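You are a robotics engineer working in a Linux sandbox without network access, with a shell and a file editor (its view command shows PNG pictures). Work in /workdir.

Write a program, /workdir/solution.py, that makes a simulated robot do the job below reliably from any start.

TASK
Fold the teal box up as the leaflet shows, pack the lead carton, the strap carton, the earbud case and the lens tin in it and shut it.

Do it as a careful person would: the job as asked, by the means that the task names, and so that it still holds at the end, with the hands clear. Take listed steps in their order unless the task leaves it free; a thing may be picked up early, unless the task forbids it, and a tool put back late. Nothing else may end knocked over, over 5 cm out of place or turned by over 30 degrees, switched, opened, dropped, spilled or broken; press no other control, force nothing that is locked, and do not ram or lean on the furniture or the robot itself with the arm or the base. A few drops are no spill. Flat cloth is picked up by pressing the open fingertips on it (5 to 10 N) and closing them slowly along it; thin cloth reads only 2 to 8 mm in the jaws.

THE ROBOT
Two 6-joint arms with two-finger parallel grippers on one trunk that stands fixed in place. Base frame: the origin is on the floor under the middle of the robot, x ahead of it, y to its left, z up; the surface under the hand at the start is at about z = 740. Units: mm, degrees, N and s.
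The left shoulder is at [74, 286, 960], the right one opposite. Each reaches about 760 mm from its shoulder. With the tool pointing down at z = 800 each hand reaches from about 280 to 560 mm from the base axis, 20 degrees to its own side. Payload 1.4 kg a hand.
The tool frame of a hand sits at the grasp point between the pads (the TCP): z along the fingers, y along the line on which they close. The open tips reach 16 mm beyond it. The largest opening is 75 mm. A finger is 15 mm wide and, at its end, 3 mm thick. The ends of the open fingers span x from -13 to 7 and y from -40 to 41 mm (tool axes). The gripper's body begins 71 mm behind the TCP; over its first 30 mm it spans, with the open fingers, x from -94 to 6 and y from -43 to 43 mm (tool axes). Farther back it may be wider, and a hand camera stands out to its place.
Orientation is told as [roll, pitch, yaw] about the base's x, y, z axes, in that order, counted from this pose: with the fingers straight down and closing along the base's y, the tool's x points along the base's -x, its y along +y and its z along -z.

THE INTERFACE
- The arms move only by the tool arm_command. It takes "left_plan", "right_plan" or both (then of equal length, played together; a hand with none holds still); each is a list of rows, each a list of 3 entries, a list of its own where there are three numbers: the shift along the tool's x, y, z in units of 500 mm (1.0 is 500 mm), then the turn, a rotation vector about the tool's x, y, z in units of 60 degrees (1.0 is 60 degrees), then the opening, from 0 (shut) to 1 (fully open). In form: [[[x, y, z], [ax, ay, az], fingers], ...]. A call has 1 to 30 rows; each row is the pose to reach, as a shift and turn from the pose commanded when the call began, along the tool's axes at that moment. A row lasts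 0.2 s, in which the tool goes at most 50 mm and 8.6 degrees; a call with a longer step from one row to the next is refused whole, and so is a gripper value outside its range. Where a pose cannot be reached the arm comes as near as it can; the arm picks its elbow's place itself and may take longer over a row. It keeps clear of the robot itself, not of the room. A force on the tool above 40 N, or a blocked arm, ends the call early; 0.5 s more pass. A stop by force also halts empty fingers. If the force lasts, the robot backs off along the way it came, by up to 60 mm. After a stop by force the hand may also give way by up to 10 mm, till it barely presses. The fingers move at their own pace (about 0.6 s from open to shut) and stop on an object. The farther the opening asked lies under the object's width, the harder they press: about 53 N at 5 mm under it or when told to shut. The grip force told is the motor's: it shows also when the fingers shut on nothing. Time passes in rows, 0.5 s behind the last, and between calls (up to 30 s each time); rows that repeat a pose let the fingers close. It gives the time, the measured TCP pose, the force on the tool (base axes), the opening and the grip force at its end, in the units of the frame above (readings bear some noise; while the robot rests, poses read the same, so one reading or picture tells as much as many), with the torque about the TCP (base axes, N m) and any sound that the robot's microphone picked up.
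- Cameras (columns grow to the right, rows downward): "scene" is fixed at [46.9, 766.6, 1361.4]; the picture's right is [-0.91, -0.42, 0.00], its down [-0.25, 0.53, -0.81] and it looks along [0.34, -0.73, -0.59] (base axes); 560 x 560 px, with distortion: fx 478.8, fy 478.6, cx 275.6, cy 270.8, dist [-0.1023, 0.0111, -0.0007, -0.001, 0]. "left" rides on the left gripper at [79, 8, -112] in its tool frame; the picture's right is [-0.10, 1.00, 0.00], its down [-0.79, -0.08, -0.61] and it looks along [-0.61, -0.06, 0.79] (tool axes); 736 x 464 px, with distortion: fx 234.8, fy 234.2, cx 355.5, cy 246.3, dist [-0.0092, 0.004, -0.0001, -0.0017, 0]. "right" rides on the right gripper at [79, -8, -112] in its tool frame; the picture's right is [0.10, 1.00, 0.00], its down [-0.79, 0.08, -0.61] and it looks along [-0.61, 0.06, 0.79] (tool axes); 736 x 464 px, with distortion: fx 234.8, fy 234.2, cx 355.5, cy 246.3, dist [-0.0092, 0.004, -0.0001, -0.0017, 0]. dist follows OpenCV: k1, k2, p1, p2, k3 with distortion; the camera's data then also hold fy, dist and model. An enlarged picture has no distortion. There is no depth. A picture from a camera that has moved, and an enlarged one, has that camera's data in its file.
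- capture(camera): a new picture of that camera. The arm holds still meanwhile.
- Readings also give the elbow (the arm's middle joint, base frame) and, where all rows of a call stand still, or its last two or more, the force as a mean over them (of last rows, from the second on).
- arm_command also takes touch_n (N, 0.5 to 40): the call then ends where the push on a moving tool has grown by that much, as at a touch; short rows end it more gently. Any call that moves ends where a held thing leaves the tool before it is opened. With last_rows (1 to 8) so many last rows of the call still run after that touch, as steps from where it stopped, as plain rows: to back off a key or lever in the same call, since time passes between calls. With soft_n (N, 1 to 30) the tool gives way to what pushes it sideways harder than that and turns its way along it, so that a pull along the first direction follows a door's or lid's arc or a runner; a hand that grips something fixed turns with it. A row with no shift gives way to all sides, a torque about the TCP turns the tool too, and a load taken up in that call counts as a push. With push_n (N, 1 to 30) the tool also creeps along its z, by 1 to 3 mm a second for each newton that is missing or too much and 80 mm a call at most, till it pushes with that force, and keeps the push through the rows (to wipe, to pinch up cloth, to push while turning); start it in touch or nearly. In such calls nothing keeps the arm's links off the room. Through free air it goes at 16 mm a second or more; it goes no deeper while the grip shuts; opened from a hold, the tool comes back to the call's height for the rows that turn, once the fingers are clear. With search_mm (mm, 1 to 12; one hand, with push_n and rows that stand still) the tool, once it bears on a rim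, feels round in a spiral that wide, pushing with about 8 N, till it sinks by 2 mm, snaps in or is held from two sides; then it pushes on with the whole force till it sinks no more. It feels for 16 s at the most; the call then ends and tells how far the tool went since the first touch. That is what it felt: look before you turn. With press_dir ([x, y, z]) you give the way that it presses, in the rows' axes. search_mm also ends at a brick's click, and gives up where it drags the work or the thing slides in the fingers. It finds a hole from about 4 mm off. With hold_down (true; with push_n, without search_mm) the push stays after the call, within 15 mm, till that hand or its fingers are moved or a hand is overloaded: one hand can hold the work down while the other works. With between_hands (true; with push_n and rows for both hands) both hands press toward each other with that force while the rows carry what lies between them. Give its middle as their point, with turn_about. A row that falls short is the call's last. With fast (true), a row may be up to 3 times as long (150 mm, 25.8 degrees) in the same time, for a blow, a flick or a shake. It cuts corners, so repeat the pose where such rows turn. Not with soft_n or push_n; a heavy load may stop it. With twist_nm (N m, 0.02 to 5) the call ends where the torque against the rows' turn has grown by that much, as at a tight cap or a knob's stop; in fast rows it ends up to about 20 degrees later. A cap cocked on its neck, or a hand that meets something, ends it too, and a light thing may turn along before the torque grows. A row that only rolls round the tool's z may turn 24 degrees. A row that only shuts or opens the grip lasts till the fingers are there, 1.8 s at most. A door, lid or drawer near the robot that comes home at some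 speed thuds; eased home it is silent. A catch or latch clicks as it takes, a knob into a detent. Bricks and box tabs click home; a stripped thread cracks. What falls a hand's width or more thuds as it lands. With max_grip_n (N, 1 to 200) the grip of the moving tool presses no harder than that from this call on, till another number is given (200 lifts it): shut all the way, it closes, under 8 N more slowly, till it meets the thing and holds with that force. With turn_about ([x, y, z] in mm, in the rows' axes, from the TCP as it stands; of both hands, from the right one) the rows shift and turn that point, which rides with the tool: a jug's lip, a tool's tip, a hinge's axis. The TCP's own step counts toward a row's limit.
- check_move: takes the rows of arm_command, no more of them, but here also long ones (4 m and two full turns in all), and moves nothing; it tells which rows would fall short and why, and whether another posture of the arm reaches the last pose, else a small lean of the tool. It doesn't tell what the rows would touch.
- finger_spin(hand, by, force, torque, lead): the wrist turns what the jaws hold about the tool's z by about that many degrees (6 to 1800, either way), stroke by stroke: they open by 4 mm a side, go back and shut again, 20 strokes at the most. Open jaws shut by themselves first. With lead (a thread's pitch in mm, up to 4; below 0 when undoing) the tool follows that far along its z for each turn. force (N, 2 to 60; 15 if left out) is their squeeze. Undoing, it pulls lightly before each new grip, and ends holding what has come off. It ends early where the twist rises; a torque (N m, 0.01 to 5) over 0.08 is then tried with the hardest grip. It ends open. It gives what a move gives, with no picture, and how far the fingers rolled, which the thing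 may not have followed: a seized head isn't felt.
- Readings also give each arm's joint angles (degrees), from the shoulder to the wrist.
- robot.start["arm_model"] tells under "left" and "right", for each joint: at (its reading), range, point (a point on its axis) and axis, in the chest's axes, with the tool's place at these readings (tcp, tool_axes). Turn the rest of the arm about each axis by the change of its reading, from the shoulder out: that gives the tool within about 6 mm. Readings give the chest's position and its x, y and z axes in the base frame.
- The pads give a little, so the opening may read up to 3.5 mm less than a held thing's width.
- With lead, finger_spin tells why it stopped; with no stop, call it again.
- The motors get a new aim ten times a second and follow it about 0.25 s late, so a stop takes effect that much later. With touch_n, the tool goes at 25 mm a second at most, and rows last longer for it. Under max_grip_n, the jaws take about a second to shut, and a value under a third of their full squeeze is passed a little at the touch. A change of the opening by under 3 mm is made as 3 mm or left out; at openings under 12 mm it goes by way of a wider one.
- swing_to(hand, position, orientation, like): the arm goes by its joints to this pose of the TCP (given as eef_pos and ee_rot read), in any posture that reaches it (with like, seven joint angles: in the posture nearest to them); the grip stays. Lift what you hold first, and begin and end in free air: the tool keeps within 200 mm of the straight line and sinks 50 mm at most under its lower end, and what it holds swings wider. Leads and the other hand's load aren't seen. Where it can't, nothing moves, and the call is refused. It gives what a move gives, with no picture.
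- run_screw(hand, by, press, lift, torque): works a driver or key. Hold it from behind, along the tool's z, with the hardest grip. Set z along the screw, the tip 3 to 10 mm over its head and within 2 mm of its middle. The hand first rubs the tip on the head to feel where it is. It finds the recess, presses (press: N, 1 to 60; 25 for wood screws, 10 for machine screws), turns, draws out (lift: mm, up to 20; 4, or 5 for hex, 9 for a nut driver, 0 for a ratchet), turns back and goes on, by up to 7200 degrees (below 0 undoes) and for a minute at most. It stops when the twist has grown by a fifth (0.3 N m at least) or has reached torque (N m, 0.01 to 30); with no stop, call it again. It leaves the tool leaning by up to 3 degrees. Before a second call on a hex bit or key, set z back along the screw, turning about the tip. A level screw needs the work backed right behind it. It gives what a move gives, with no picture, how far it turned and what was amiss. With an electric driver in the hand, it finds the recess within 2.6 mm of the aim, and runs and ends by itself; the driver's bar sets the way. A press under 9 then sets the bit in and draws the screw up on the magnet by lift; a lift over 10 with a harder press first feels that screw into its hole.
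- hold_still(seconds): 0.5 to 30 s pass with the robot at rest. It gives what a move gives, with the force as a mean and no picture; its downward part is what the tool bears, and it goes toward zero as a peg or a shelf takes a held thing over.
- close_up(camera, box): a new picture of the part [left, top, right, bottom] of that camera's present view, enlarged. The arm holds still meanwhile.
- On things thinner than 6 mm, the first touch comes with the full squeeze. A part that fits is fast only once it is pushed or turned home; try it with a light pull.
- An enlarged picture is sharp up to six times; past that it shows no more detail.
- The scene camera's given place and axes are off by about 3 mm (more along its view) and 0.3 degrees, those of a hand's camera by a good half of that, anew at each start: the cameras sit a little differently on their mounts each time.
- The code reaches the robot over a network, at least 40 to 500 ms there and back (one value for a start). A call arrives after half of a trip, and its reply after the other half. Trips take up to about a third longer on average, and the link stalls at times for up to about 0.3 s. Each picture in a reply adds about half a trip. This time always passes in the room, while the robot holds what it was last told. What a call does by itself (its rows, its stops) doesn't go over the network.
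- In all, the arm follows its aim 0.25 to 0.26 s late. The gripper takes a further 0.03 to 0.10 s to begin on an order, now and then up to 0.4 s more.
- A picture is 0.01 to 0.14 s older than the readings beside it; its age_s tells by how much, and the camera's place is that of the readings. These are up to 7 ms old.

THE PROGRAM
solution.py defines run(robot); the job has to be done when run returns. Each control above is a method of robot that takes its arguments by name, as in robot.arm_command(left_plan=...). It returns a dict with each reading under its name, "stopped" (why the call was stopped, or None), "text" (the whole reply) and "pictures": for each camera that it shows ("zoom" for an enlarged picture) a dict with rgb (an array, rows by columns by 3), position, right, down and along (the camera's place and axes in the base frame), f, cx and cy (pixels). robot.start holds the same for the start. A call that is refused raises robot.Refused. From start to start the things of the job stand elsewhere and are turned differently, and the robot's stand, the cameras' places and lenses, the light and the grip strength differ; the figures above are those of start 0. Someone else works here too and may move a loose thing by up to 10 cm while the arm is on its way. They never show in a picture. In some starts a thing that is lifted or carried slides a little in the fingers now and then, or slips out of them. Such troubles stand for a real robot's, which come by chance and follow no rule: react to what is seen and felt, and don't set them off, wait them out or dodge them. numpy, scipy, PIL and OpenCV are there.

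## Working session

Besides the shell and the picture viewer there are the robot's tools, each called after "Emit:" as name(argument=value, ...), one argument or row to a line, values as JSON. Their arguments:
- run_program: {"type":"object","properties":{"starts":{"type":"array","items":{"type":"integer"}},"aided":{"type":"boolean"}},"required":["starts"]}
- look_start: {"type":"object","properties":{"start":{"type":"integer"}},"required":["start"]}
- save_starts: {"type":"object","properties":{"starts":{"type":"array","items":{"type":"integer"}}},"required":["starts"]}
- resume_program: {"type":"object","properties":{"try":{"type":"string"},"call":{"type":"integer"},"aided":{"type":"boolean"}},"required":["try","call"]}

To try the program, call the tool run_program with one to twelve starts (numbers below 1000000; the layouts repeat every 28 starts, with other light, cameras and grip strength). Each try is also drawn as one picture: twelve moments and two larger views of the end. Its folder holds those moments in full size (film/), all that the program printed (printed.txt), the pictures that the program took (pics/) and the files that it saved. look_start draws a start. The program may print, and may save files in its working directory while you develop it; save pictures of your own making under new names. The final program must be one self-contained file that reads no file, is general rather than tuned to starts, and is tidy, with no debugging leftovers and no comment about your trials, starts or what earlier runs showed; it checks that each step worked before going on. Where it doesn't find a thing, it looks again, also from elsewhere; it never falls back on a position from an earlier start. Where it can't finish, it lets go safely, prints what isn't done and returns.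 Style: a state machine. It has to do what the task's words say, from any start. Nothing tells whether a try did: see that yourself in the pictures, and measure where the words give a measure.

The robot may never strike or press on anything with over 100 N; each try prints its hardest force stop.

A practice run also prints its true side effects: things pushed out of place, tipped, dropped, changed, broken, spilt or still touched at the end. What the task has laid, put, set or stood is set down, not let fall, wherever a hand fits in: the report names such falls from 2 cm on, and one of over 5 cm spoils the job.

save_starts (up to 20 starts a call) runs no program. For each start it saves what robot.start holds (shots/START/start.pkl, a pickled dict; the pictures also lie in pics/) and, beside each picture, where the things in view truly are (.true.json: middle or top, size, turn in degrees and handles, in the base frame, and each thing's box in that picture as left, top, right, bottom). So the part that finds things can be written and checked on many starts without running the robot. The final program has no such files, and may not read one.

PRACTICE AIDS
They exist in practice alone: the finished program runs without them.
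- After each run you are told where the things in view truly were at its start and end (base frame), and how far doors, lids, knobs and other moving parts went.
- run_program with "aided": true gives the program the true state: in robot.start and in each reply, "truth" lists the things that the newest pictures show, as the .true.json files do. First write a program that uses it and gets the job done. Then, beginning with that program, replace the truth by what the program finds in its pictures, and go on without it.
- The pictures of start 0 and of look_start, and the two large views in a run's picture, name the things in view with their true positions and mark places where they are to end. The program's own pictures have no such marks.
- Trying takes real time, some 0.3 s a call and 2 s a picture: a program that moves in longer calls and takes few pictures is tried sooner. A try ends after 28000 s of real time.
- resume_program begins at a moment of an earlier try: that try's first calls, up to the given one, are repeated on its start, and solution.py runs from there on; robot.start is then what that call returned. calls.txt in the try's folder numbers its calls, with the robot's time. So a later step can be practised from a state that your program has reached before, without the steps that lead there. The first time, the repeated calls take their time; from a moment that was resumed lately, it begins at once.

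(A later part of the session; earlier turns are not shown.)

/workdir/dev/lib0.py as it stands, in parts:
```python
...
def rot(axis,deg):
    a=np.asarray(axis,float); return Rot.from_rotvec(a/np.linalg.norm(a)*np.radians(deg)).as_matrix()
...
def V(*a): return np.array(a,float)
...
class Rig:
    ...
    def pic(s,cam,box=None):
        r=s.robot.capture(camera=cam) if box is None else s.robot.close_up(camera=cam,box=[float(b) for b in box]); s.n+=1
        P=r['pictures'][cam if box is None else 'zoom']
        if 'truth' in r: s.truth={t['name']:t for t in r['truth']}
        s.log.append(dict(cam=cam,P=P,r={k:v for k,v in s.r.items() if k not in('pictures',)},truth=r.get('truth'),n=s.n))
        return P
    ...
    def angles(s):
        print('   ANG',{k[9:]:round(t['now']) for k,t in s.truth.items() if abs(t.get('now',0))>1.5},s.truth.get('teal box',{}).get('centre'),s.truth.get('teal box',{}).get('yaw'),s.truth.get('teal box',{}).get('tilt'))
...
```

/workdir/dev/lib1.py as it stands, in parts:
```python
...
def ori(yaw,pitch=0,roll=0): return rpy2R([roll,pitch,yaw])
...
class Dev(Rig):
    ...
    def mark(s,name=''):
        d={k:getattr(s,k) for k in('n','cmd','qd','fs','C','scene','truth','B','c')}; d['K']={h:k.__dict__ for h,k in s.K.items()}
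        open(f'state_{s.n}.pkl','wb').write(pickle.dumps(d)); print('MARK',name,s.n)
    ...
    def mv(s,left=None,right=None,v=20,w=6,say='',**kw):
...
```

```bash
cd /workdir && ls && ls dev && cat dev/lib0.py && cat dev/model0.py && cat dev/fit0.py
```

```text
dev
pics
runs
shots
solution.py
start0
tmp
e1.py
e2.py
e3.py
e4.py
e5.py
e6.py
fit0.py
lib0.py
lib1.py
mk.py
model0.py
rect.py
sheet.py
sum.py
t1.py
t2.py
t3.py
t4.py
t5.py
import numpy as np, cv2, time, pickle
from scipy.spatial.transform import Rotation as Rot
np.set_printoptions(precision=1,suppress=True,linewidth=160)
R0=np.diag([-1.,1,-1])
def rot(axis,deg):
    a=np.asarray(axis,float); return Rot.from_rotvec(a/np.linalg.norm(a)*np.radians(deg)).as_matrix()
def rpy2R(r): return Rot.from_euler('xyz',r,degrees=True).as_matrix()@R0
def R2rpy(R): return Rot.from_matrix(R@R0).as_euler('xyz',degrees=True)
def rv(R): return np.degrees(Rot.from_matrix(R).as_rotvec())
def rm(v): return Rot.from_rotvec(np.radians(v)).as_matrix()
def V(*a): return np.array(a,float)
class Kin:
    def __init__(s,m,chest=(0,0,960.)):
        i=[0,1,3,4,5,6]
        s.at=np.array(m['at'])[i]; s.rng=np.array(m['range'])[i]
        s.pt=np.array(m['point'])[i]+chest; s.ax=np.array(m['axis'])[i]
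        s.ax/=np.linalg.norm(s.ax,axis=1)[:,None]
        s.p=np.array(m['tcp'])+chest; s.R=Rot.from_matrix(np.array(m['tool_axes']).T).as_matrix()
    def chain(s,q):
        R=np.eye(3); t=np.zeros(3); P=[];A=[]
        for k in range(6):
            P.append(R@s.pt[k]+t); A.append(R@s.ax[k])
            Q=cv2.Rodrigues(s.ax[k]*np.radians(q[k]-s.at[k]))[0]
            t=t+R@(s.pt[k]-Q@s.pt[k]); R=R@Q
        return R@s.p+t,R@s.R,np.array(P),np.array(A)
    def fk(s,q): return s.chain(q)[:2]
    def ik(s,p,R,q0,n=60):
        q=np.array(q0,float)
        for _ in range(n):
            pp,RR,P,A=s.chain(q)
            e=np.r_[p-pp,cv2.Rodrigues(R@RR.T)[0].ravel()*200]
            if np.linalg.norm(e)<0.05: break
            J=np.vstack([np.cross(A,pp-P).T,A.T*200])
            d=np.degrees(np.linalg.solve(J.T@J+25*np.eye(6),J.T@e))
            d*=min(1,20/np.abs(d).max())
            q=np.clip(q+d,s.rng[:,0],s.rng[:,1])
        return q,np.linalg.norm(e)
class Rig:
    def __init__(s,robot,cmd=None):
        s.robot=robot; s.r=robot.start; s.n=0
        s.cmd={h:[s.pos(h),s.R(h),s.r[h+'_finger_gap']/75] for h in('left','right')}
        if cmd:
            for h in cmd: s.cmd[h]=[V(*cmd[h][0]),rpy2R(cmd[h][1]),cmd[h][2]]
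        s.log=[]
    def pos(s,h): return np.array(s.r[h+'_eef_pos'])
    def R(s,h): return rpy2R(s.r[h+'_ee_rot'])
    def q(s,h): return np.array(s.r[h+'_joint angles'])[[0,1,3,4,5,6]]
    def state(s):
        print('CMD',{h:[np.round(c[0],1).tolist(),np.round(R2rpy(c[1]),2).tolist(),round(float(c[2]),3)] for h,c in s.cmd.items()},'call',s.n)
    def dense(s,h,way,v,w):
        p,R,g=s.cmd[h]; out=[]
        for wp in way:
            p2=p if wp[0] is None else np.asarray(wp[0],float); R2=R if len(wp)<2 or wp[1] is None else wp[1]; g2=g if len(wp)<3 or wp[2] is None else wp[2]
            d=rv(R2@R.T); n=max(1,int(np.ceil(max(np.linalg.norm(p2-p)/v,np.linalg.norm(d)/w)-1e-6)))
            for k in range(1,n+1): out.append((p+(p2-p)*k/n,rm(d*k/n)@R,g2))
            p,R,g=p2,R2,g2
        return out
    def go(s,left=None,right=None,v=30,w=8,say='',**kw):
        P={h:s.dense(h,x,v,w) for h,x in(('left',left),('right',right)) if x}
        n=max(len(x) for x in P.values())
        for x in P.values(): x+= [x[-1]]*(n-len(x))
        for k in range(0,n,30):
            a={}
            for h,x in P.items():
                p,R,_=s.cmd[h]
                a[h+'_plan']=[[(R.T@(q-p)/500).tolist(),(rv(R.T@Q)/60).tolist(),float(g)] for q,Q,g in x[k:k+30]]
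                s.cmd[h]=list(x[k:k+30][-1])
            s.r=s.robot.arm_command(**a,**kw); s.n+=1
            if s.r['stopped']:
                print('  STOP',s.r['stopped'])
                for h in P: s.cmd[h][:2]=s.pos(h),s.R(h)
                break
        extra=[l for l in s.r['text'].split('\n') if not l.startswith(('clock','left_','right_','chest')) and 'joints allow' not in l]
        for h in P:
            print(f'[{s.n}] {say} {h[0]} at',s.pos(h),'off',s.pos(h)-s.cmd[h][0],rv(s.R(h)@s.cmd[h][1].T),'F',np.array(s.r[h+'_wrist_force']),'gap',s.r[h+'_finger_gap'],'q',np.round(s.q(h)).astype(int),extra or '')
        return s.r
    def swing(s,h,p,R,like=None):
        kw={} if like is None else {'like':[float(x) for x in np.insert(like,2,0)]}
        s.r=s.robot.swing_to(hand=h,position=[float(x) for x in p],orientation=R2rpy(R).tolist(),**kw); s.n+=1
        s.cmd[h][:2]=np.array(p,float),R
        print(f'[{s.n}] swing {h[0]} at',s.pos(h),'off',s.pos(h)-s.cmd[h][0],rv(s.R(h)@R.T),'q',np.round(s.q(h)).astype(int),s.r['stopped'] or '')
    def pic(s,cam,box=None):
        r=s.robot.capture(camera=cam) if box is None else s.robot.close_up(camera=cam,box=[float(b) for b in box]); s.n+=1
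        P=r['pictures'][cam if box is None else 'zoom']
        if 'truth' in r: s.truth={t['name']:t for t in r['truth']}
        s.log.append(dict(cam=cam,P=P,r={k:v for k,v in s.r.items() if k not in('pictures',)},truth=r.get('truth'),n=s.n))
        return P
    def zoom(s,p,size):
        P=s.scene; c=project(P,np.array([p],float))[0]
        h=max(47,size/2*P['f']/np.dot(np.array(p)-P['position'],P['along']))
        c=np.clip(c,h,560-h)
        return s.pic('scene',[c[0]-h,c[1]-h,c[0]+h,c[1]+h])
    def angles(s):
        print('   ANG',{k[9:]:round(t['now']) for k,t in s.truth.items() if abs(t.get('now',0))>1.5},s.truth.get('teal box',{}).get('centre'),s.truth.get('teal box',{}).get('yaw'),s.truth.get('teal box',{}).get('tilt'))
    def save(s): pickle.dump(s.log,open('log.pkl','wb'))
def camR(P): return np.array([P['right'],P['down'],P['along']])
def camK(P): return np.array([[P['f'],0,P['cx']],[0,P.get('fy',P['f']),P['cy']],[0,0,1]])
def project(P,X):
    c=(np.asarray(X,float)-P['position'])@camR(P).T
    x,y=c[...,0]/c[...,2],c[...,1]/c[...,2]
    if 'dist' in P:
        k1,k2,p1,p2,k3=P['dist']; r2=x*x+y*y; k=1+k1*r2+k2*r2*r2+k3*r2**3
        x,y=x*k+2*p1*x*y+p2*(r2+2*x*x),y*k+p1*(r2+2*y*y)+2*p2*x*y
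    return np.stack([x*P['f']+P['cx'],y*P.get('fy',P['f'])+P['cy']],-1)
HALF=[(0,-187.5),(35.5,-187.5),(37,-190.5),(68,-190.5),(70,-187.5),(90.3,-187.5),(93.2,-131),(97,-130),(97,-77),(98.7,-77),(98.7,-132.8),(136.8,-132.8),(146.7,-114.5),(146.7,-73.5),(148.5,-73.5),(148.5,73.5),(146.7,73.5),(146.7,113),(136.8,132.5),(98.7,132.5),(98.7,75),(96,75),(96,129),(92,129),(92,135),(98,136.5),(108.5,141),(118.5,151),(127.5,165),(136.3,183),(136.3,245.7),(92,263),(92,271),(86.5,271),(75,314.5),(0,314.5)]
OUT=np.array(HALF+[(-u,v) for u,v in HALF[-2:0:-1]])
from scipy.ndimage import map_coordinates
def tealness(rgb):
    f=cv2.GaussianBlur(rgb.astype(np.float32),(0,0),0.7)
    return ((f[...,1]+f[...,2])/2-f[...,0])/(f.sum(-1)/3+12)
def outline_samples(step=4):
    P=[];N=[]
    for a,b in zip(OUT,np.roll(OUT,-1,0)):
        l=np.linalg.norm(b-a)
        if l<8: continue
        d=(b-a)/l; n=V(d[1],-d[0])
        for t in np.arange(2,l-1.9,step):
            p=a+d*t
            if 95<abs(p[0])<100 and abs(p[1])<134: continue
            P.append(p);N.append(n)
    return np.array(P),np.array(N)
SP,SN=outline_samples()
def fit_flat(P,R,t,prior=None):
    """box frame -> world pose as seen from P's nominal pose"""
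    T=tealness(P['rgb']); H,W=T.shape
    X=np.c_[SP,np.zeros(len(SP))]; Nn=np.c_[SN,np.zeros(len(SP))]
    for rad in (30,20,12,6,4,3,3):
        Xw=X@R.T+t; Nw=Nn@R.T
        Xw=Xw-2.9*R[:,2]*((((P['position']-Xw)*Nw).sum(1)>0)*0)[:,None]
        z=(Xw-P['position'])@P['along']
        p=project(P,Xw); 
        tg=project(P,Xw+np.cross(R[:,2],Nw)*0.5)-p; n=np.c_[tg[:,1],-tg[:,0]]; n/=np.linalg.norm(n,axis=1)[:,None]
        n*=np.sign(((project(P,Xw+Nw*.5)-p)*n).sum(1))[:,None]
        ok=(z>20)&(p[:,0]>3)&(p[:,0]<W-3)&(p[:,1]>3)&(p[:,1]<H-3)
        s=np.arange(-rad-3,rad+3.01,0.5)
        q=p[:,None]+n[:,None]*s[None,:,None]
        prof=map_coordinates(T,[q[...,1],q[...,0]],order=1,mode='nearest')
        br=map_coordinates(P['rgb'][...,0].astype(np.float32),[q[...,1],q[...,0]],order=1,mode='nearest')
        ins=prof>0.22
        cr=ins[:,3:-7]&~ins[:,4:-6]&ins[:,:-10]&(prof[:,10:]<-0.15)
        cost=np.where(cr,np.abs(s[3:-7])[None],1e3); k=cost.argmin(1); ok&=cost.min(1)<1e2
        i=np.arange(len(p)); a,b=prof[i,k+3],prof[i,k+4]
        d=s[k+3]+0.5*(a-0.22)/np.maximum(a-b,1e-6)
        tgt=p+n*d[:,None]
        cen=Xw[ok].mean(0)
        for it in range(4):
            Xw=X@R.T+t; p=project(P,Xw); e=((tgt-p)*n).sum(1)[ok]
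            J=[]
            for j in range(6):
                ax=np.eye(3)[j%3]
                dX=ax*0.1 if j<3 else np.cross(ax,Xw-cen)*np.radians(0.1)
                J.append(((project(P,Xw+dX)-p)*n).sum(1)[ok]/0.1)
            J=np.array(J).T; w=1/(1+(e/(rad/4))**2)
            x=np.linalg.solve(J.T@(J*w[:,None])+np.eye(6)*(rad/10)**2*2,J.T@(w*e))
            Q=rm(x[3:]); R=Q@R; t=cen+Q@(t-cen)+x[:3]
    return R,t,ok.sum(),np.median(np.abs(e))
```

```bash
cd /workdir && cat dev/lib1.py && cat dev/mk.py && cat dev/sheet.py && cat dev/e6.py
```

```text
LAG=V(.33,1.35,.85,.75,.85,.8)
def ori(yaw,pitch=0,roll=0): return rpy2R([roll,pitch,yaw])
HS=('left','right')
class Dev(Rig):
    def __init__(s,robot):
        s.robot=robot; s.r=robot.start; s.log=[]; s.states={}
        if STATE: s.__dict__.update(pickle.loads(STATE))
        else:
            s.n=0; s.K={h:Kin(robot.start['arm_model'][h]) for h in HS}
            s.cmd={h:[s.pos(h),s.R(h),1.] for h in HS}
            s.qd={h:s.q(h) for h in HS}; s.fs={h:np.zeros(6) for h in HS}
            s.C={h:(np.eye(3),np.zeros(3)) for h in HS}
            s.scene={k:v for k,v in robot.start['pictures']['scene'].items() if k!='rgb'}
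            s.truth={t['name']:t for t in robot.start['truth']}; s.setbox()
        s.K={h:(k if isinstance(k,Kin) else s.mkkin(k)) for h,k in s.K.items()}
    def mkkin(s,d): k=Kin.__new__(Kin); k.__dict__.update(d); return k
    def mark(s,name=''):
        d={k:getattr(s,k) for k in('n','cmd','qd','fs','C','scene','truth','B','c')}; d['K']={h:k.__dict__ for h,k in s.K.items()}
        open(f'state_{s.n}.pkl','wb').write(pickle.dumps(d)); print('MARK',name,s.n)
    def setbox(s):
        b=s.truth['teal box']; s.B=rot([0,0,1],b['yaw']); s.c=V(*b['centre'][:2],740)
    def cal(s,h):
        P=s.pic(h); c=s.c+V(0,0,2.7); R,t,n,e=fit_flat(P,s.C[h][0]@s.B,s.C[h][0]@c+s.C[h][1])
        C=R@s.B.T; s.C[h]=(C,t-C@c); print('   cal',h,n,round(e,2),t-c,rv(C))
    def tipof(s,h,p,R):
        C,t=s.C[h]; return s.B.T@(C.T@(p-t)+C.T@R[:,2]*16-s.c),s.B.T@C.T@R
    def tip(s,h): return s.tipof(h,s.pos(h),s.R(h))
    def want(s,h): return s.tipof(h,*s.K[h].fk(s.qd[h]))
    def mv(s,left=None,right=None,v=20,w=6,say='',**kw):
        W={}
        for h,way in(('left',left),('right',right)):
            if not way: continue
            p,R=s.want(h); g=s.cmd[h][2]*75; out=[]; C,t=s.C[h]; q=s.qd[h]; f=s.fs[h]; bad=0
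            for wp in way:
                p2=p if wp[0] is None else np.asarray(wp[0],float); R2=R if len(wp)<2 or wp[1] is None else wp[1]; g2=g if len(wp)<3 or wp[2] is None else wp[2]
                d=rv(R2@R.T); n=max(1,int(np.ceil(max(np.linalg.norm(p2-p)/v,np.linalg.norm(d)/w)-1e-3)))
                for k in range(1,n+1):
                    Rw=C@s.B@rm(d*k/n)@R; pw=C@(s.c+s.B@(p+(p2-p)*k/n))+t-16*Rw[:,2]
                    q2,e=s.K[h].ik(pw,Rw,q); bad=max(bad,e); f=np.clip(f+(q2-q)/.25,-1,1); q=q2
                    out.append((*s.K[h].fk(np.clip(q+LAG*f,s.K[h].rng[:,0]+.3,s.K[h].rng[:,1]-.3)),(g+(g2-g)*k/n)/75))
                p,R,g=p2,R2,g2
            if bad>2: print('   IK bad',h,round(bad))
            s.qd[h]=q; s.fs[h]=f; W[h]=out
        import io,contextlib
        b=io.StringIO()
        with contextlib.redirect_stdout(b): s.go(**W,v=45,w=8.4,**kw)
        extra=[l for l in s.r['text'].split('\n') if not l.startswith(('clock','left_','right_','chest')) and 'joints allow' not in l]
        for h in W:
            p,R=s.tip(h); p0,Rw=s.want(h)
            print(f'[{s.n}] {say} {h[0]} tip',p,'err',p-p0,rv(R@Rw.T),'F',s.B.T@np.array(s.r[h+'_wrist_force']),'gap',s.r[h+'_finger_gap'],'q',np.round(s.q(h)).astype(int),extra or '')
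            if s.r['stopped'] or any('out of reach' in x for x in extra): s.qd[h]=s.q(h); s.fs[h]=np.zeros(6); s.cmd[h][:2]=s.pos(h),s.R(h)
    def see(s,p=(0,0,20),size=330):
        s.zoom(s.c+s.B@V(*p),size); s.angles()
    def home(s,h,p,R=R0):
        s.mv(**{h:[(s.B.T@(V(*p)-s.c),s.B.T@R)]},v=30)
import sys,glob
st=None
if len(sys.argv)>2:
    st=open(glob.glob(f'runs/{int(sys.argv[2]):03d}_*/state_{sys.argv[3]}.pkl')[0],'rb').read()
src=''.join(open(f'dev/{f}.py').read() for f in('lib0','model0','fit0','lib1'))+f'STATE={st!r}\n'+open(f'dev/{sys.argv[1]}.py').read()
open('solution.py','w').write(src)
import sys,glob,cv2,numpy as np
d=glob.glob(f'runs/{int(sys.argv[1]):03d}_*')[0]
kind=sys.argv[2] if len(sys.argv)>2 else 'zoom'
fs=sorted(f for f in glob.glob(d+'/pics/*.png') if any(k in f.split('/')[-1] for k in kind.split(',')) and not f.split('/')[-1].startswith('000'))
if len(sys.argv)>3: fs=eval('fs['+sys.argv[3]+']') if ':' in sys.argv[3] else [fs[int(i)] for i in sys.argv[3].split(',')]
H=int(sys.argv[4]) if len(sys.argv)>4 else 380
ims=[]
for f in fs:
    im=cv2.imread(f); im=cv2.resize(im,(int(im.shape[1]*H/im.shape[0]),H),interpolation=cv2.INTER_AREA); im=((im/255.)**.8*255).astype(np.uint8)
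    cv2.putText(im,f.split('/')[-1][:-4],(4,16),0,.55,(0,255,255),2); ims.append(im)
rows=[[]]
for im in ims:
    if sum(i.shape[1] for i in rows[-1])+im.shape[1]>1560: rows.append([])
    rows[-1].append(im)
rows=[np.hstack(r) for r in rows]; W=max(r.shape[1] for r in rows)
cv2.imwrite('tmp/a.png',np.vstack([np.pad(r,((0,0),(0,W-r.shape[1]),(0,0))) for r in rows]))
def run(robot):
    G=Dev(robot)
    Rr=ori(80,-35); R=ori(-90,-20)
    G.mv(left=[(V(-162,40,20),)],right=[(V(-20,-110,20),)]); G.mv(left=[(V(-162,40,20),R),(V(-162,40,8),R)],right=[(V(0,-60,20),Rr,75),(V(0,-60,8),)])
    G.mv(left=[(V(-162,40,2),R)],right=[(V(0,-60,-40),)],v=4); G.mark()
    def arc(a,r): return V(-96.6-r*np.cos(np.radians(a)),40,r*np.sin(np.radians(a)))
    G.mv(left=[(V(-125,40,2),R)],v=4); G.pic('left'); G.angles()
    for p in((-122,10),(-118,20),(-110,30)):
        G.mv(left=[(V(p[0],40,p[1]),R)],v=4); G.pic('left'); G.angles()
    G.mark()
    for u,z in((-118,30),(-100,30),(-85,28),(-70,22),(-55,15)):
        G.mv(left=[(V(u,40,z),R)],v=5); G.pic('left'); G.angles()
        G.mv(left=[(V(-155,40,8),R)],v=8); G.pic('left'); G.angles()
    robot.hold_still(seconds=30); G.n+=1
    G.see()
```

View /workdir/start0/pics/000_scene.png

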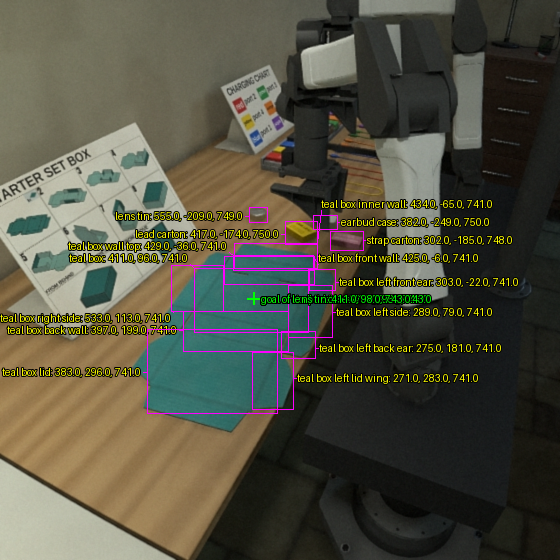

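```bash
cd /workdir && for f in e2 e3 e4 e5; do echo "== $f"; cat dev/$f.py; done; echo; cat runs/008*/printed.txt | head -30; echo; cat runs/012*/printed.txt | head -40
```

```text
== e2
def run(robot):
    G=Rig(robot); G.scene=P=robot.start['pictures']['scene']
    G.go(left=[(V(380,260,900),R0)],right=[(V(300,-200,1000),R0)])
    G.go(right=[(V(330,-50,900),rpy2R([0,-50,70]))]*5)
    P=G.pic('right')
    d=V(380,260,0)-P['position']; a=np.degrees(np.arctan2(d[1],d[0]))
    for yaw,gs in ((a-90,(1,0)),(a-180,(0,1))):
        for g in gs:
            G.go(left=[(V(380,260,900),rpy2R([0,0,yaw]),g)]*6); c=project(P,V(380,260,940)); G.pic('right',[c[0]-90,c[1]-57,c[0]+90,c[1]+57])
    G.save()
== e3
import io,contextlib
def run(robot):
    G=Rig(robot); G.scene=P=robot.start['pictures']['scene']
    rng=np.random.default_rng(0); D=[]
    with contextlib.redirect_stdout(io.StringIO()):
      for h,yaw,home in(('left',-40,V(300,300,1000)),('right',40,V(300,-300,1000))):
        K=Kin(robot.start['arm_model'][h])
        G.go(**{h:[(V(420,20,860),rpy2R([0,-15,yaw]))]*3})
        q0,_=K.ik(*G.cmd[h][:2],G.q(h)); q=q0.copy()
        for i in range(36):
            if i%3==0: q2=q0+rng.uniform(-1,1,6)*V(6,5,5,10,14,20)
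            elif i%3==1: q2=q+rng.uniform(-1,1,6)*V(1,1,1,3,3,3)
            else: q2=q
            p,R=K.fk(q2); G.go(**{h:[(p,R)]},v=15,w=4)
            D.append(dict(h=h,qc=q2,dq=q2-q,q=G.q(h),r={k:v for k,v in G.r.items() if k!='pictures'})); q=q2
            if i%3==2: G.pic(h)
        G.go(**{h:[(home,R0)]})
    G.save(); pickle.dump(D,open('D.pkl','wb'))
== e4
def run(robot):
    G=Dev(robot)
    G.home('right',(300,-300,950))
    R=ori(-90,-15)
    G.mv(left=[(V(-122,0,70),R,75)]); G.cal('left')
    G.mv(left=[(V(-122,0,15),R)]); G.cal('left'); G.mark()
    R=rot([0,1,0],-2)@R
    G.mv(left=[(V(-122,0,1),R)],v=4); G.see()
    G.mv(left=[(V(-122,0,-8),R)],v=4); G.pic('left')
    for g in(65,58,50,40,25,10,0):
        G.mv(left=[(None,None,g)]*2); G.pic('left'); G.angles()
    G.see()
== e5
def run(robot):
    G=Dev(robot)
    Rr=ori(70,-25); R=rot([0,1,0],-15)@ori(-90,-15)
    G.mv(left=[(V(-140,20,70),R,0)]); G.cal('left')
    G.mv(left=[(V(-30,60,10),ori(-90,-10),75)]);G.mv(left=[(V(-30,60,-8),)],v=4); G.mv(left=[(V(-85,60,-8),)],v=6); G.mv(left=[(V(-75,60,70),)],v=10)
    G.pic('left'); G.angles(); G.setbox()
    G.mv(left=[(V(-165,20,70),R,0)],right=[(V(20,-60,70),Rr,75)]); G.cal('left'); G.cal('right')
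    G.mv(left=[(V(-165,20,15),R)],right=[(V(20,-60,10),Rr)]); G.cal('left')
    G.mv(left=[(V(-165,20,-15),R)],right=[(V(20,-60,-14),Rr)],v=4); G.mark()
    def arc(a,r): return V(-96.6-r*np.cos(np.radians(a)),20,r*np.sin(np.radians(a)))
    G.mv(left=[(V(-145,20,-15),R),(V(-140,20,0),R),(arc(20,38),R),(arc(35,35),R)],v=4); G.pic('left'); G.angles(); G.mark()
    def Q(b): return rot([0,1,0],np.clip(b-70,0,40))@R
    for a in(45,70,90,110,130,150):
        G.mv(left=[(arc(b,35),Q(b)) for b in range(35,a+1,5)],v=5); G.pic('left'); G.angles()
        G.mv(left=[(arc(b,37),Q(b)) for b in range(a,34,-10)]+[(V(-160,20,10),R)],v=6); G.pic('left'); G.angles()
    robot.hold_still(seconds=30); G.n+=1
    G.see()

[1]  r tip [-231.8 -273.9  212.3] err [-1.1 -1.7  2.3] [-0.4 -0.5 -0.9] F [ 1.4 -0.6  1.2] gap 75.0 q [  0   2 105  72  90   1] 
[2]  l tip [-123.8    2.2   67.6] err [-1.8  2.2 -2.4] [0.6 0.4 0.9] F [-0.4  0.8  0.7] gap 75.0 q [ 48  34  95  38  83 -27] 
   cal left 151 0.09 [-0.7 -2.5  2.4] [ 1.3 -0.2 -0.4]
[4]  l tip [-123.9    5.3   11.3] err [-1.9  5.3 -3.7] [ 1.1  0.4 -0.3] F [0.2 0.8 1.9] gap 75.0 q [ 48  41  98  30  84 -28] 
   cal left 136 0.09 [-1.1 -2.5  2.9] [ 1.3 -0.3  0. ]
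MARK  5
[6]  l tip [-123.5    3.7    2.6] err [-1.5  3.7  1.6] [0.8 0.2 0.4] F [-0.2 -0.4  4.7] gap 75.0 q [ 49  42 100  26  86 -26] 
   ANG {'left side': 0, 'left back ear': 0, 'left front ear': 0, 'back wall': 0, 'front wall': 0, 'wall top': 0, 'left lid wing': 0, 'inner wall': 0, 'lid': 0, 'right side': 0} [458.0, 20.0, 741.0] 14.0 0
[8]  l tip [-123.3    3.5    2. ] err [-1.3  3.5 10. ] [ 0.8 -0.1  0.6] F [ 0.1  1.4 10.8] gap 75.0 q [ 49  42 100  26  87 -26] 
[10]  l tip [-122.5    2.8    2. ] err [-0.5  2.8 10. ] [ 0.7 -0.3  0.6] F [-0.5  2.1  9.6] gap 65.0 q [ 49  42 100  26  87 -26] 
   ANG {'left side': 0, 'left back ear': 0, 'left front ear': 0, 'back wall': 0, 'front wall': 0, 'wall top': 0, 'left lid wing': 0, 'inner wall': 0, 'lid': 0, 'right side': 0} [456.0, 19.0, 741.0] 14.0 0
[12]  l tip [-122.1    2.3    2.1] err [-0.1  2.3 10.1] [ 0.6 -0.5  0.6] F [-0.4  2.7 10.4] gap 58.5 q [ 50  42 100  25  87 -26] 
   ANG {'left side': 0, 'left back ear': 0, 'left front ear': 0, 'back wall': 0, 'front wall': 0, 'wall top': 0, 'left lid wing': 0, 'inner wall': 0, 'lid': 0, 'right side': 0} [455.0, 18.0, 741.0] 14.0 0
[14]  l tip [-122.4    1.7    2. ] err [-0.4  1.7 10. ] [ 0.5 -0.7  0.6] F [-0.8  0.5  9.3] gap 50.1 q [ 50  42 100  25  87 -26] 
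   ANG {'left side': 0, 'left back ear': 0, 'left front ear': 0, 'back wall': 0, 'front wall': 0, 'wall top': 0, 'left lid wing': 0, 'inner wall': 0, 'lid': 0, 'right side': 0} [459.0, 19.0, 741.0] 14.0 0
[16]  l tip [-121.8    0.1    2.1] err [ 0.2  0.  10.1] [ 0.2 -0.7  0.5] F [-1.1  1.   8.9] gap 40.6 q [ 50  42 100  25  87 -26] 
   ANG {'left side': 0, 'left back ear': 0, 'left front ear': 0, 'back wall': 0, 'front wall': 0, 'wall top': 0, 'left lid wing': 0, 'inner wall': 0, 'lid': 0, 'right side': 0} [463.0, 20.0, 741.0] 15.0 0
[18]  l tip [-122.2   -1.7    2.6] err [-0.2 -1.7 10.6] [-0.1 -0.8  0.5] F [-1.5  1.6  9.7] gap 24.4 q [ 50  42 100  25  87 -26] 
   ANG {'left side': 0, 'left back ear': 0, 'left front ear': 0, 'back wall': 0, 'front wall': 0, 'wall top': 0, 'left lid wing': 0, 'inner wall': 0, 'lid': 0, 'right side': 0} [470.0, 23.0, 741.0] 16.0 0
[20]  l tip [-122.9   -2.7    3. ] err [-0.9 -2.7 11. ] [-0.3 -0.7  0.3] F [-1.5  1.5  9.6] gap 11.5 q [ 50  42 100  25  87 -26] 
   ANG {'left side': 0, 'left back ear': 1, 'left front ear': 0, 'back wall': 0, 'front wall': 0, 'wall top': 0, 'left lid wing': 0, 'inner wall': 0, 'lid': 0, 'right side': 0} [475.0, 24.0, 741.0] 16.0 0
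[22]  l tip [-123.8   -4.3    3.4] err [-1.8 -4.3 11.4] [-0.6 -0.5  0.4] F [-1.9  1.2 10.2] gap 0.0 q [ 50  42 100  24  86 -26] 
   ANG {'left side': 0, 'left back ear': 1, 'left front ear': 0, 'back wall': 0, 'front wall': 0, 'left lid wing': 0, 'wall top': 0, 'inner wall': 0, 'lid': 0, 'right side': 0} [479.0, 25.0, 742.0] 17.0 0
   ANG {'left side': 0, 'left back ear': 1, 'left front ear': 0, 'back wall': 0, 'front wall': 0, 'left lid wing': 0, 'wall top': 0, 'inner wall': 0, 'lid': 0, 'right side': 0} [479.0, 25.0, 742.0] 17.0 0

[6]  l tip [-119.1    2.5    2.4] err [-1.6  2.5 -0.3] [0.7 0.1 0. ] F [-0.3 -0.   2.6] gap 75.0 q [ 49  42  99  26  86 -27] 
[7]  l tip [-119.3    2.5    2.2] err [-1.8  2.5  9.5] [ 0.7 -0.   0.1] F [ 0.4  1.2 10. ] gap 75.0 q [ 49  42  99  26  86 -27] 
[8]  l tip [-117.5    1.8    2.1] err [-0.5  1.8  9.2] [ 0.5 -0.4  0.2] F [-2.5  2.5  9. ] gap 62.4 q [ 49  42  99  26  87 -27] 
   ANG {} [457.0, 19.0, 741.0] 14.0 0
[10]  l tip [-116.6    2.     5.5] err [-0.2  2.   8.9] [ 0.7 -0.3  0. ] F [-3.3  3.9  5.8] gap 59.9 q [ 46  45  93  33  80 -28] 
   ANG {'left side': 8} [457.0, 19.0, 741.0] 14.0 0
[12]  l tip [-116.5    1.1    9.3] err [-1.1  1.1  9.5] [0.1 0.2 0.2] F [-4.   4.   5.9] gap 56.8 q [ 43  48  87  40  73 -30] 
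   ANG {} [459.0, 19.0, 741.0] 14.0 0
[14]  l tip [-114.9    0.6   12.6] err [-1.   0.6  9.5] [0.1 0.  0.2] F [-3.2  4.2  4.8] gap 53.8 q [ 40  52  79  48  66 -32] 
   ANG {} [459.0, 19.0, 741.0] 14.0 0
[16]  l tip [-112.3    1.1   16.7] err [-0.6  1.1 10.2] [-0.1  0.3  0.3] F [-4.   3.5  3.8] gap 50.4 q [ 37  60  66  61  58 -36] 
   ANG {} [458.0, 19.0, 741.0] 14.0 0
MARK  17
[18]  l tip [-119.5   -0.8   21.9] err [-3.3 -0.8 11.6] [-0.5  1.7  0.7] F [ 3.8 -2.1  2.5] gap 65.0 q [ 37  59  67  61  57 -36] 
   ANG {} [458.0, 19.0, 741.0] 14.0 0
   ANG {} [458.0, 19.0, 741.0] 14.0 0
```

```bash
cd /workdir && python3 dev/sheet.py 12 left,zoom 0:6 320
```

```text
(no output)
```

View /workdir/tmp/a.png

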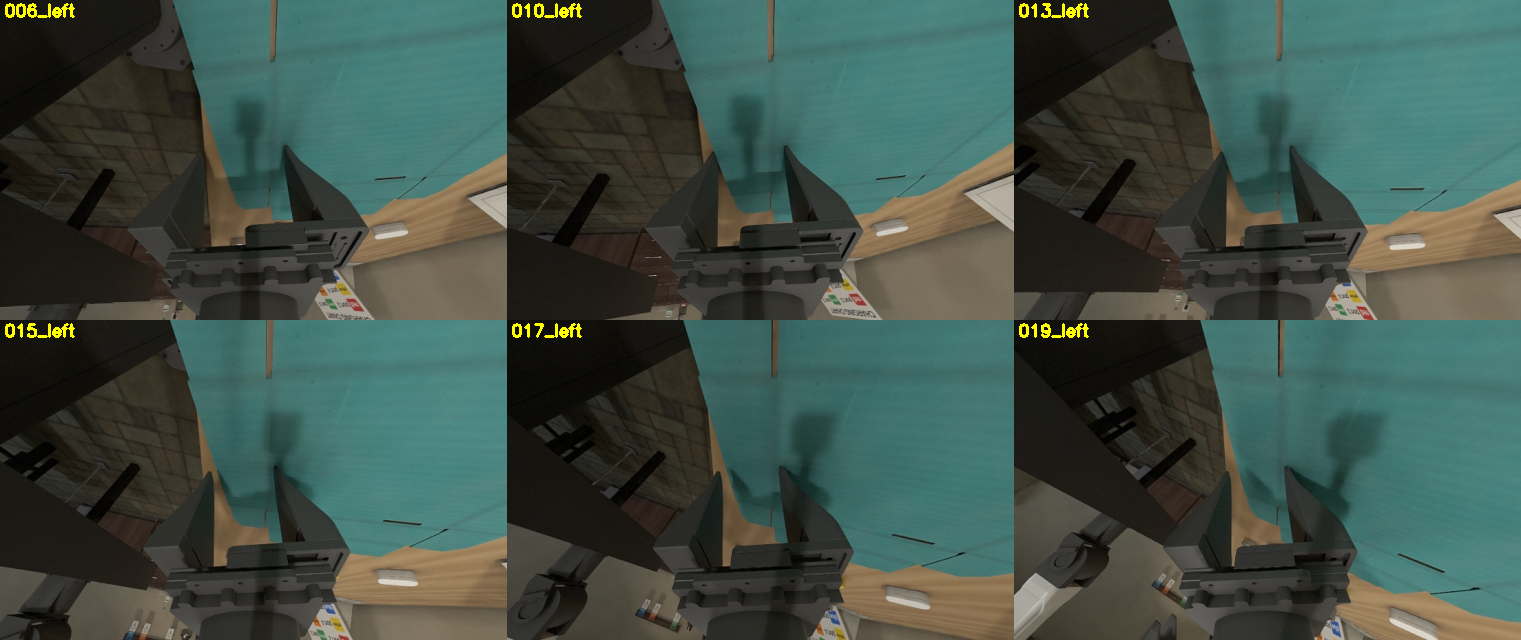

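```bash
cd /workdir && cat > dev/e7.py <<'E'
def run(robot):
    G=Dev(robot)
    R=rot([0,1,0],-2)@ori(-90,-3)
    A=V(-87,0,2.7)
    def pose(a,g,dz):
        Q=rot([0,1,0],a)@R; y=Q[:,1]*np.sign(Q[0,1])
        return (A-y*g/2+V(0,0,dz),Q)
    G.mv(left=[(*pose(0,72,12),72)]);G.mv(left=[(*pose(0,72,0),72)],v=4)
    G.mv(left=[(*pose(0,72,-8),72)],v=4)
    G.mv(left=[(*pose(0,62,-8),62)]*2); G.pic('left'); G.angles(); G.mark()
    G.mv(left=[(*pose(2,61,-12),0)]*8,max_grip_n=4); G.pic('left'); G.angles()
    for a in(6,12,18,24,30,36):
        G.mv(left=[(*pose(a,61,-12),0)],w=3); G.pic('left'); G.angles()
    G.mark()
    G.mv(left=[(None,None,75)]*4); G.pic('left'); G.angles()
E
sed -i "s/out.append((\*s.K\[h\].fk(np.clip(q+LAG\*f,s.K\[h\].rng\[:,0\]+.3,s.K\[h\].rng\[:,1\]-.3)),(g+(g2-g)\*k\/n)\/75))/out.append((*s.K[h].fk(np.clip(q+LAG*f,s.K[h].rng[:,0]+.3,s.K[h].rng[:,1]-.3)),(0 if g2==0 else g+(g2-g)*k\/n)\/75))/" dev/lib1.py && grep -n "g2==0" dev/lib1.py | cut -c1-60; python3 dev/mk.py e7 8 5
```

```text
40:                    out.append((*s.K[h].fk(np.clip(q+LAG*
```

Emit:
resume_program(
  try="008_start9",
  call=5,
  aided=true,
)

```text
start 9: the program ran to its end; ended at 23 s after 21 calls; force stops 0; side effects: order box is still touched; picture: runs/016_start9/film.png
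truly, at the start (base frame, mm): teal box middle [458.0, 20.0, 742.0], turned 14.0 degrees; lead carton middle [567.0, -281.0, 750.0], turned 11.0 degrees; teal box inside top [458.0, 22.0, 743.0], turned 14.0 degrees; strap carton middle [431.0, -235.0, 748.0], turned -114.0 degrees; earbud case middle [673.0, -199.0, 750.0], turned 43.0 degrees; lens tin middle [368.0, -323.0, 749.0], turned -74.0 degrees; teal box left back ear middle [314.0, 90.0, 742.0], turned to -0.0 degrees (shut 90.0, open 0.0); teal box left side middle [339.0, -10.0, 742.0], turned to -0.0 degrees (shut 90.0, open 0.0); teal box left lid wing middle [300.0, 191.0, 741.0], turned to 0.0 degrees (shut 90.0, open 0.0); teal box left front ear middle [364.0, -109.0, 742.0], turned to -0.0 degrees (shut 90.0, open 0.0); teal box back wall middle [433.0, 120.0, 742.0], turned to -0.1 degrees (shut 90.0, open 0.0); teal box lid middle [410.0, 215.0, 741.0], turned to 0.1 degrees (shut 90.0, open 0.0); teal box inner wall middle [497.0, -138.0, 742.0], turned to 0.0 degrees (shut 90.0, open 0.0); teal box wall top middle [490.0, -109.0, 742.0], turned to -0.0 degrees (shut 90.0, open 0.0); teal box front wall middle [483.0, -80.0, 742.0], turned to 0.0 degrees (shut 90.0, open 0.0); teal box lid flap middle [387.0, 306.0, 741.0], turned to -0.0 degrees (shut 90.0, open 0.0)
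truly, at the end (base frame, mm): teal box middle [460.0, 15.0, 741.0], turned 15.0 degrees; lead carton middle [567.0, -281.0, 750.0], turned 11.0 degrees; teal box inside top [460.0, 16.0, 743.0], turned 15.0 degrees; strap carton middle [431.0, -235.0, 748.0], turned -114.0 degrees; earbud case middle [673.0, -199.0, 750.0], turned 43.0 degrees; lens tin middle [368.0, -323.0, 749.0], turned -74.0 degrees; teal box left side middle [342.0, -18.0, 742.0], turned to 0.2 degrees (shut 90.0, open 0.0); teal box left front ear middle [369.0, -117.0, 742.0], turned to 0.2 degrees (shut 90.0, open 0.0); teal box left back ear middle [315.0, 81.0, 742.0], turned to 0.3 degrees (shut 90.0, open 0.0); teal box front wall middle [488.0, -85.0, 742.0], turned to 0.1 degrees (shut 90.0, open 0.0); teal box back wall middle [433.0, 114.0, 742.0], turned to 0.0 degrees (shut 90.0, open 0.0); teal box wall top middle [496.0, -114.0, 742.0], turned to 0.0 degrees (shut 90.0, open 0.0); teal box inner wall middle [503.0, -142.0, 742.0], turned to 0.0 degrees (shut 90.0, open 0.0); teal box left lid wing middle [298.0, 182.0, 742.0], turned to 0.1 degrees (shut 90.0, open 0.0); teal box right side middle [579.0, 47.0, 742.0], turned to 0.0 degrees (shut 90.0, open 0.0); teal box lid middle [407.0, 209.0, 742.0], turned to -0.0 degrees (shut 90.0, open 0.0)
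truly, parts that move: teal box left back ear turns from 90 (shut) to 0 (open) degrees: -0 at the start, -0 to 0.3 on the way, 0.3 at the end; teal box left side turns from 90 (shut) to 0 (open) degrees: -0 at the start, -0 to 6.5 on the way, 0.2 at the end; teal box left lid wing turns from 90 (shut) to 0 (open) degrees: 0 at the start, 0 to 0.1 on the way, 0.1 at the end; teal box left front ear turns from 90 (shut) to 0 (open) degrees: -0 at the start, -0 to 0.2 on the way, 0.2 at the end; teal box back wall turns from 90 (shut) to 0 (open) degrees: -0.1 at the start, -0.1 to 0 on the way, 0 at the end; teal box lid turns from 90 (shut) to 0 (open) degrees: 0.1 at the start, -0 to 0.1 on the way, -0 at the end; teal box inner wall turns from 90 (shut) to 0 (open) degrees: 0 at the start, 0 to 0 on the way, 0 at the end; teal box wall top turns from 90 (shut) to 0 (open) degrees: -0 at the start, -0 to -0 on the way, 0 at the end
[6]  l tip [-123.5   -3.1   12.1] err [-0.5 -3.1 -1.4] [-0.9 -0.2 -0.1] F [-1.8  4.  -0.3] gap 72.0 q [ 52  50  82  44  91 -24] 
[7]  l tip [-124.3    1.2    2.7] err [-1.3  1.2  1.2] [ 0.2 -0.3  0.3] F [ 0.6 -0.6  3.3] gap 72.0 q [ 52  51  83  44  92 -24] 
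[8]  l tip [-123.9    1.4    2.2] err [-0.9  1.4  8.7] [ 0.2 -0.3  0.3] F [-0.3 -1.5  8.1] gap 72.0 q [ 52  51  83  44  92 -24] 
[9]  l tip [-120.1    2.3    1.9] err [-2.1  2.3  8.3] [ 0.8 -0.4 -0.2] F [-4.7  4.4  5.8] gap 61.6 q [ 51  52  82  45  92 -25] 
   ANG {} [456.0, 19.0, 741.0] 14.0 0
MARK  10
[11]  l tip [-120.4    1.3    2.9] err [-2.9  1.3 12.2] [ 0.7  0.3 -0.4] F [-2.9  2.9  6.7] gap 51.5 q [ 51  53  79  47  90 -26] 
   ANG {'left side': 3} [458.0, 19.0, 741.0] 14.0 0
[13]  l tip [-120.3    1.1    4.8] err [-2.9  1.1 12. ] [ 0.7 -0.2 -0.5] F [-3.2  4.1  5.2] gap 51.5 q [ 49  54  76  50  87 -27] 
   ANG {'left side': 6} [458.0, 19.0, 741.0] 14.0 0
[15]  l tip [-116.8    0.7    6.5] err [ 0.2  0.7 10.5] [-0.   0.  -0.2] F [-1.5  2.2  4.1] gap 38.4 q [ 47  57  71  56  81 -30] 
   ANG {} [456.0, 18.0, 741.0] 14.0 0
[17]  l tip [-113.9    0.6    4.9] err [2.4 0.6 5.8] [-0.1 -0.2 -0.2] F [-1.4  2.6  4.9] gap 6.2 q [ 44  61  64  62  76 -32] 
   ANG {} [451.0, 16.0, 741.0] 13.0 0
[19]  l tip [-114.7    1.3    4.2] err [0.6 1.3 2.1] [ 0.2 -0.3 -0. ] F [-3.1  5.9  1.6] gap 0.0 q [ 43  66  56  69  72 -34] 
   ANG {} [450.0, 16.0, 741.0] 13.0 0
[21]  l tip [-112.5    0.     5.1] err [1.4 0.  0.1] [-0.3 -0.6  0.1] F [-4.7  4.6  0.3] gap 0.0 q [ 41  72  45  77  67 -37] 
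   ANG {} [451.0, 15.0, 742.0] 14.0 0
   IK bad left 32
[23]  l tip [-97.2 -20.1   4.8] err [ 0.9 -0.9  6.3] [-0.4 -0.3  0. ] F [-2.3  3.7  3.3] gap 0.0 q [ 39  83  23  87  62 -40] 
   ANG {} [457.0, 13.0, 741.0] 15.0 0
MARK  24
[25]  l tip [-120.6  -18.9   26. ] err [-22.4   0.3  27.5] [0.6 5.2 1.4] F [-0.9 -1.8  4.8] gap 74.5 q [ 40  82  23  92  58 -39] 
   ANG {} [460.0, 15.0, 741.0] 15.0 0
```

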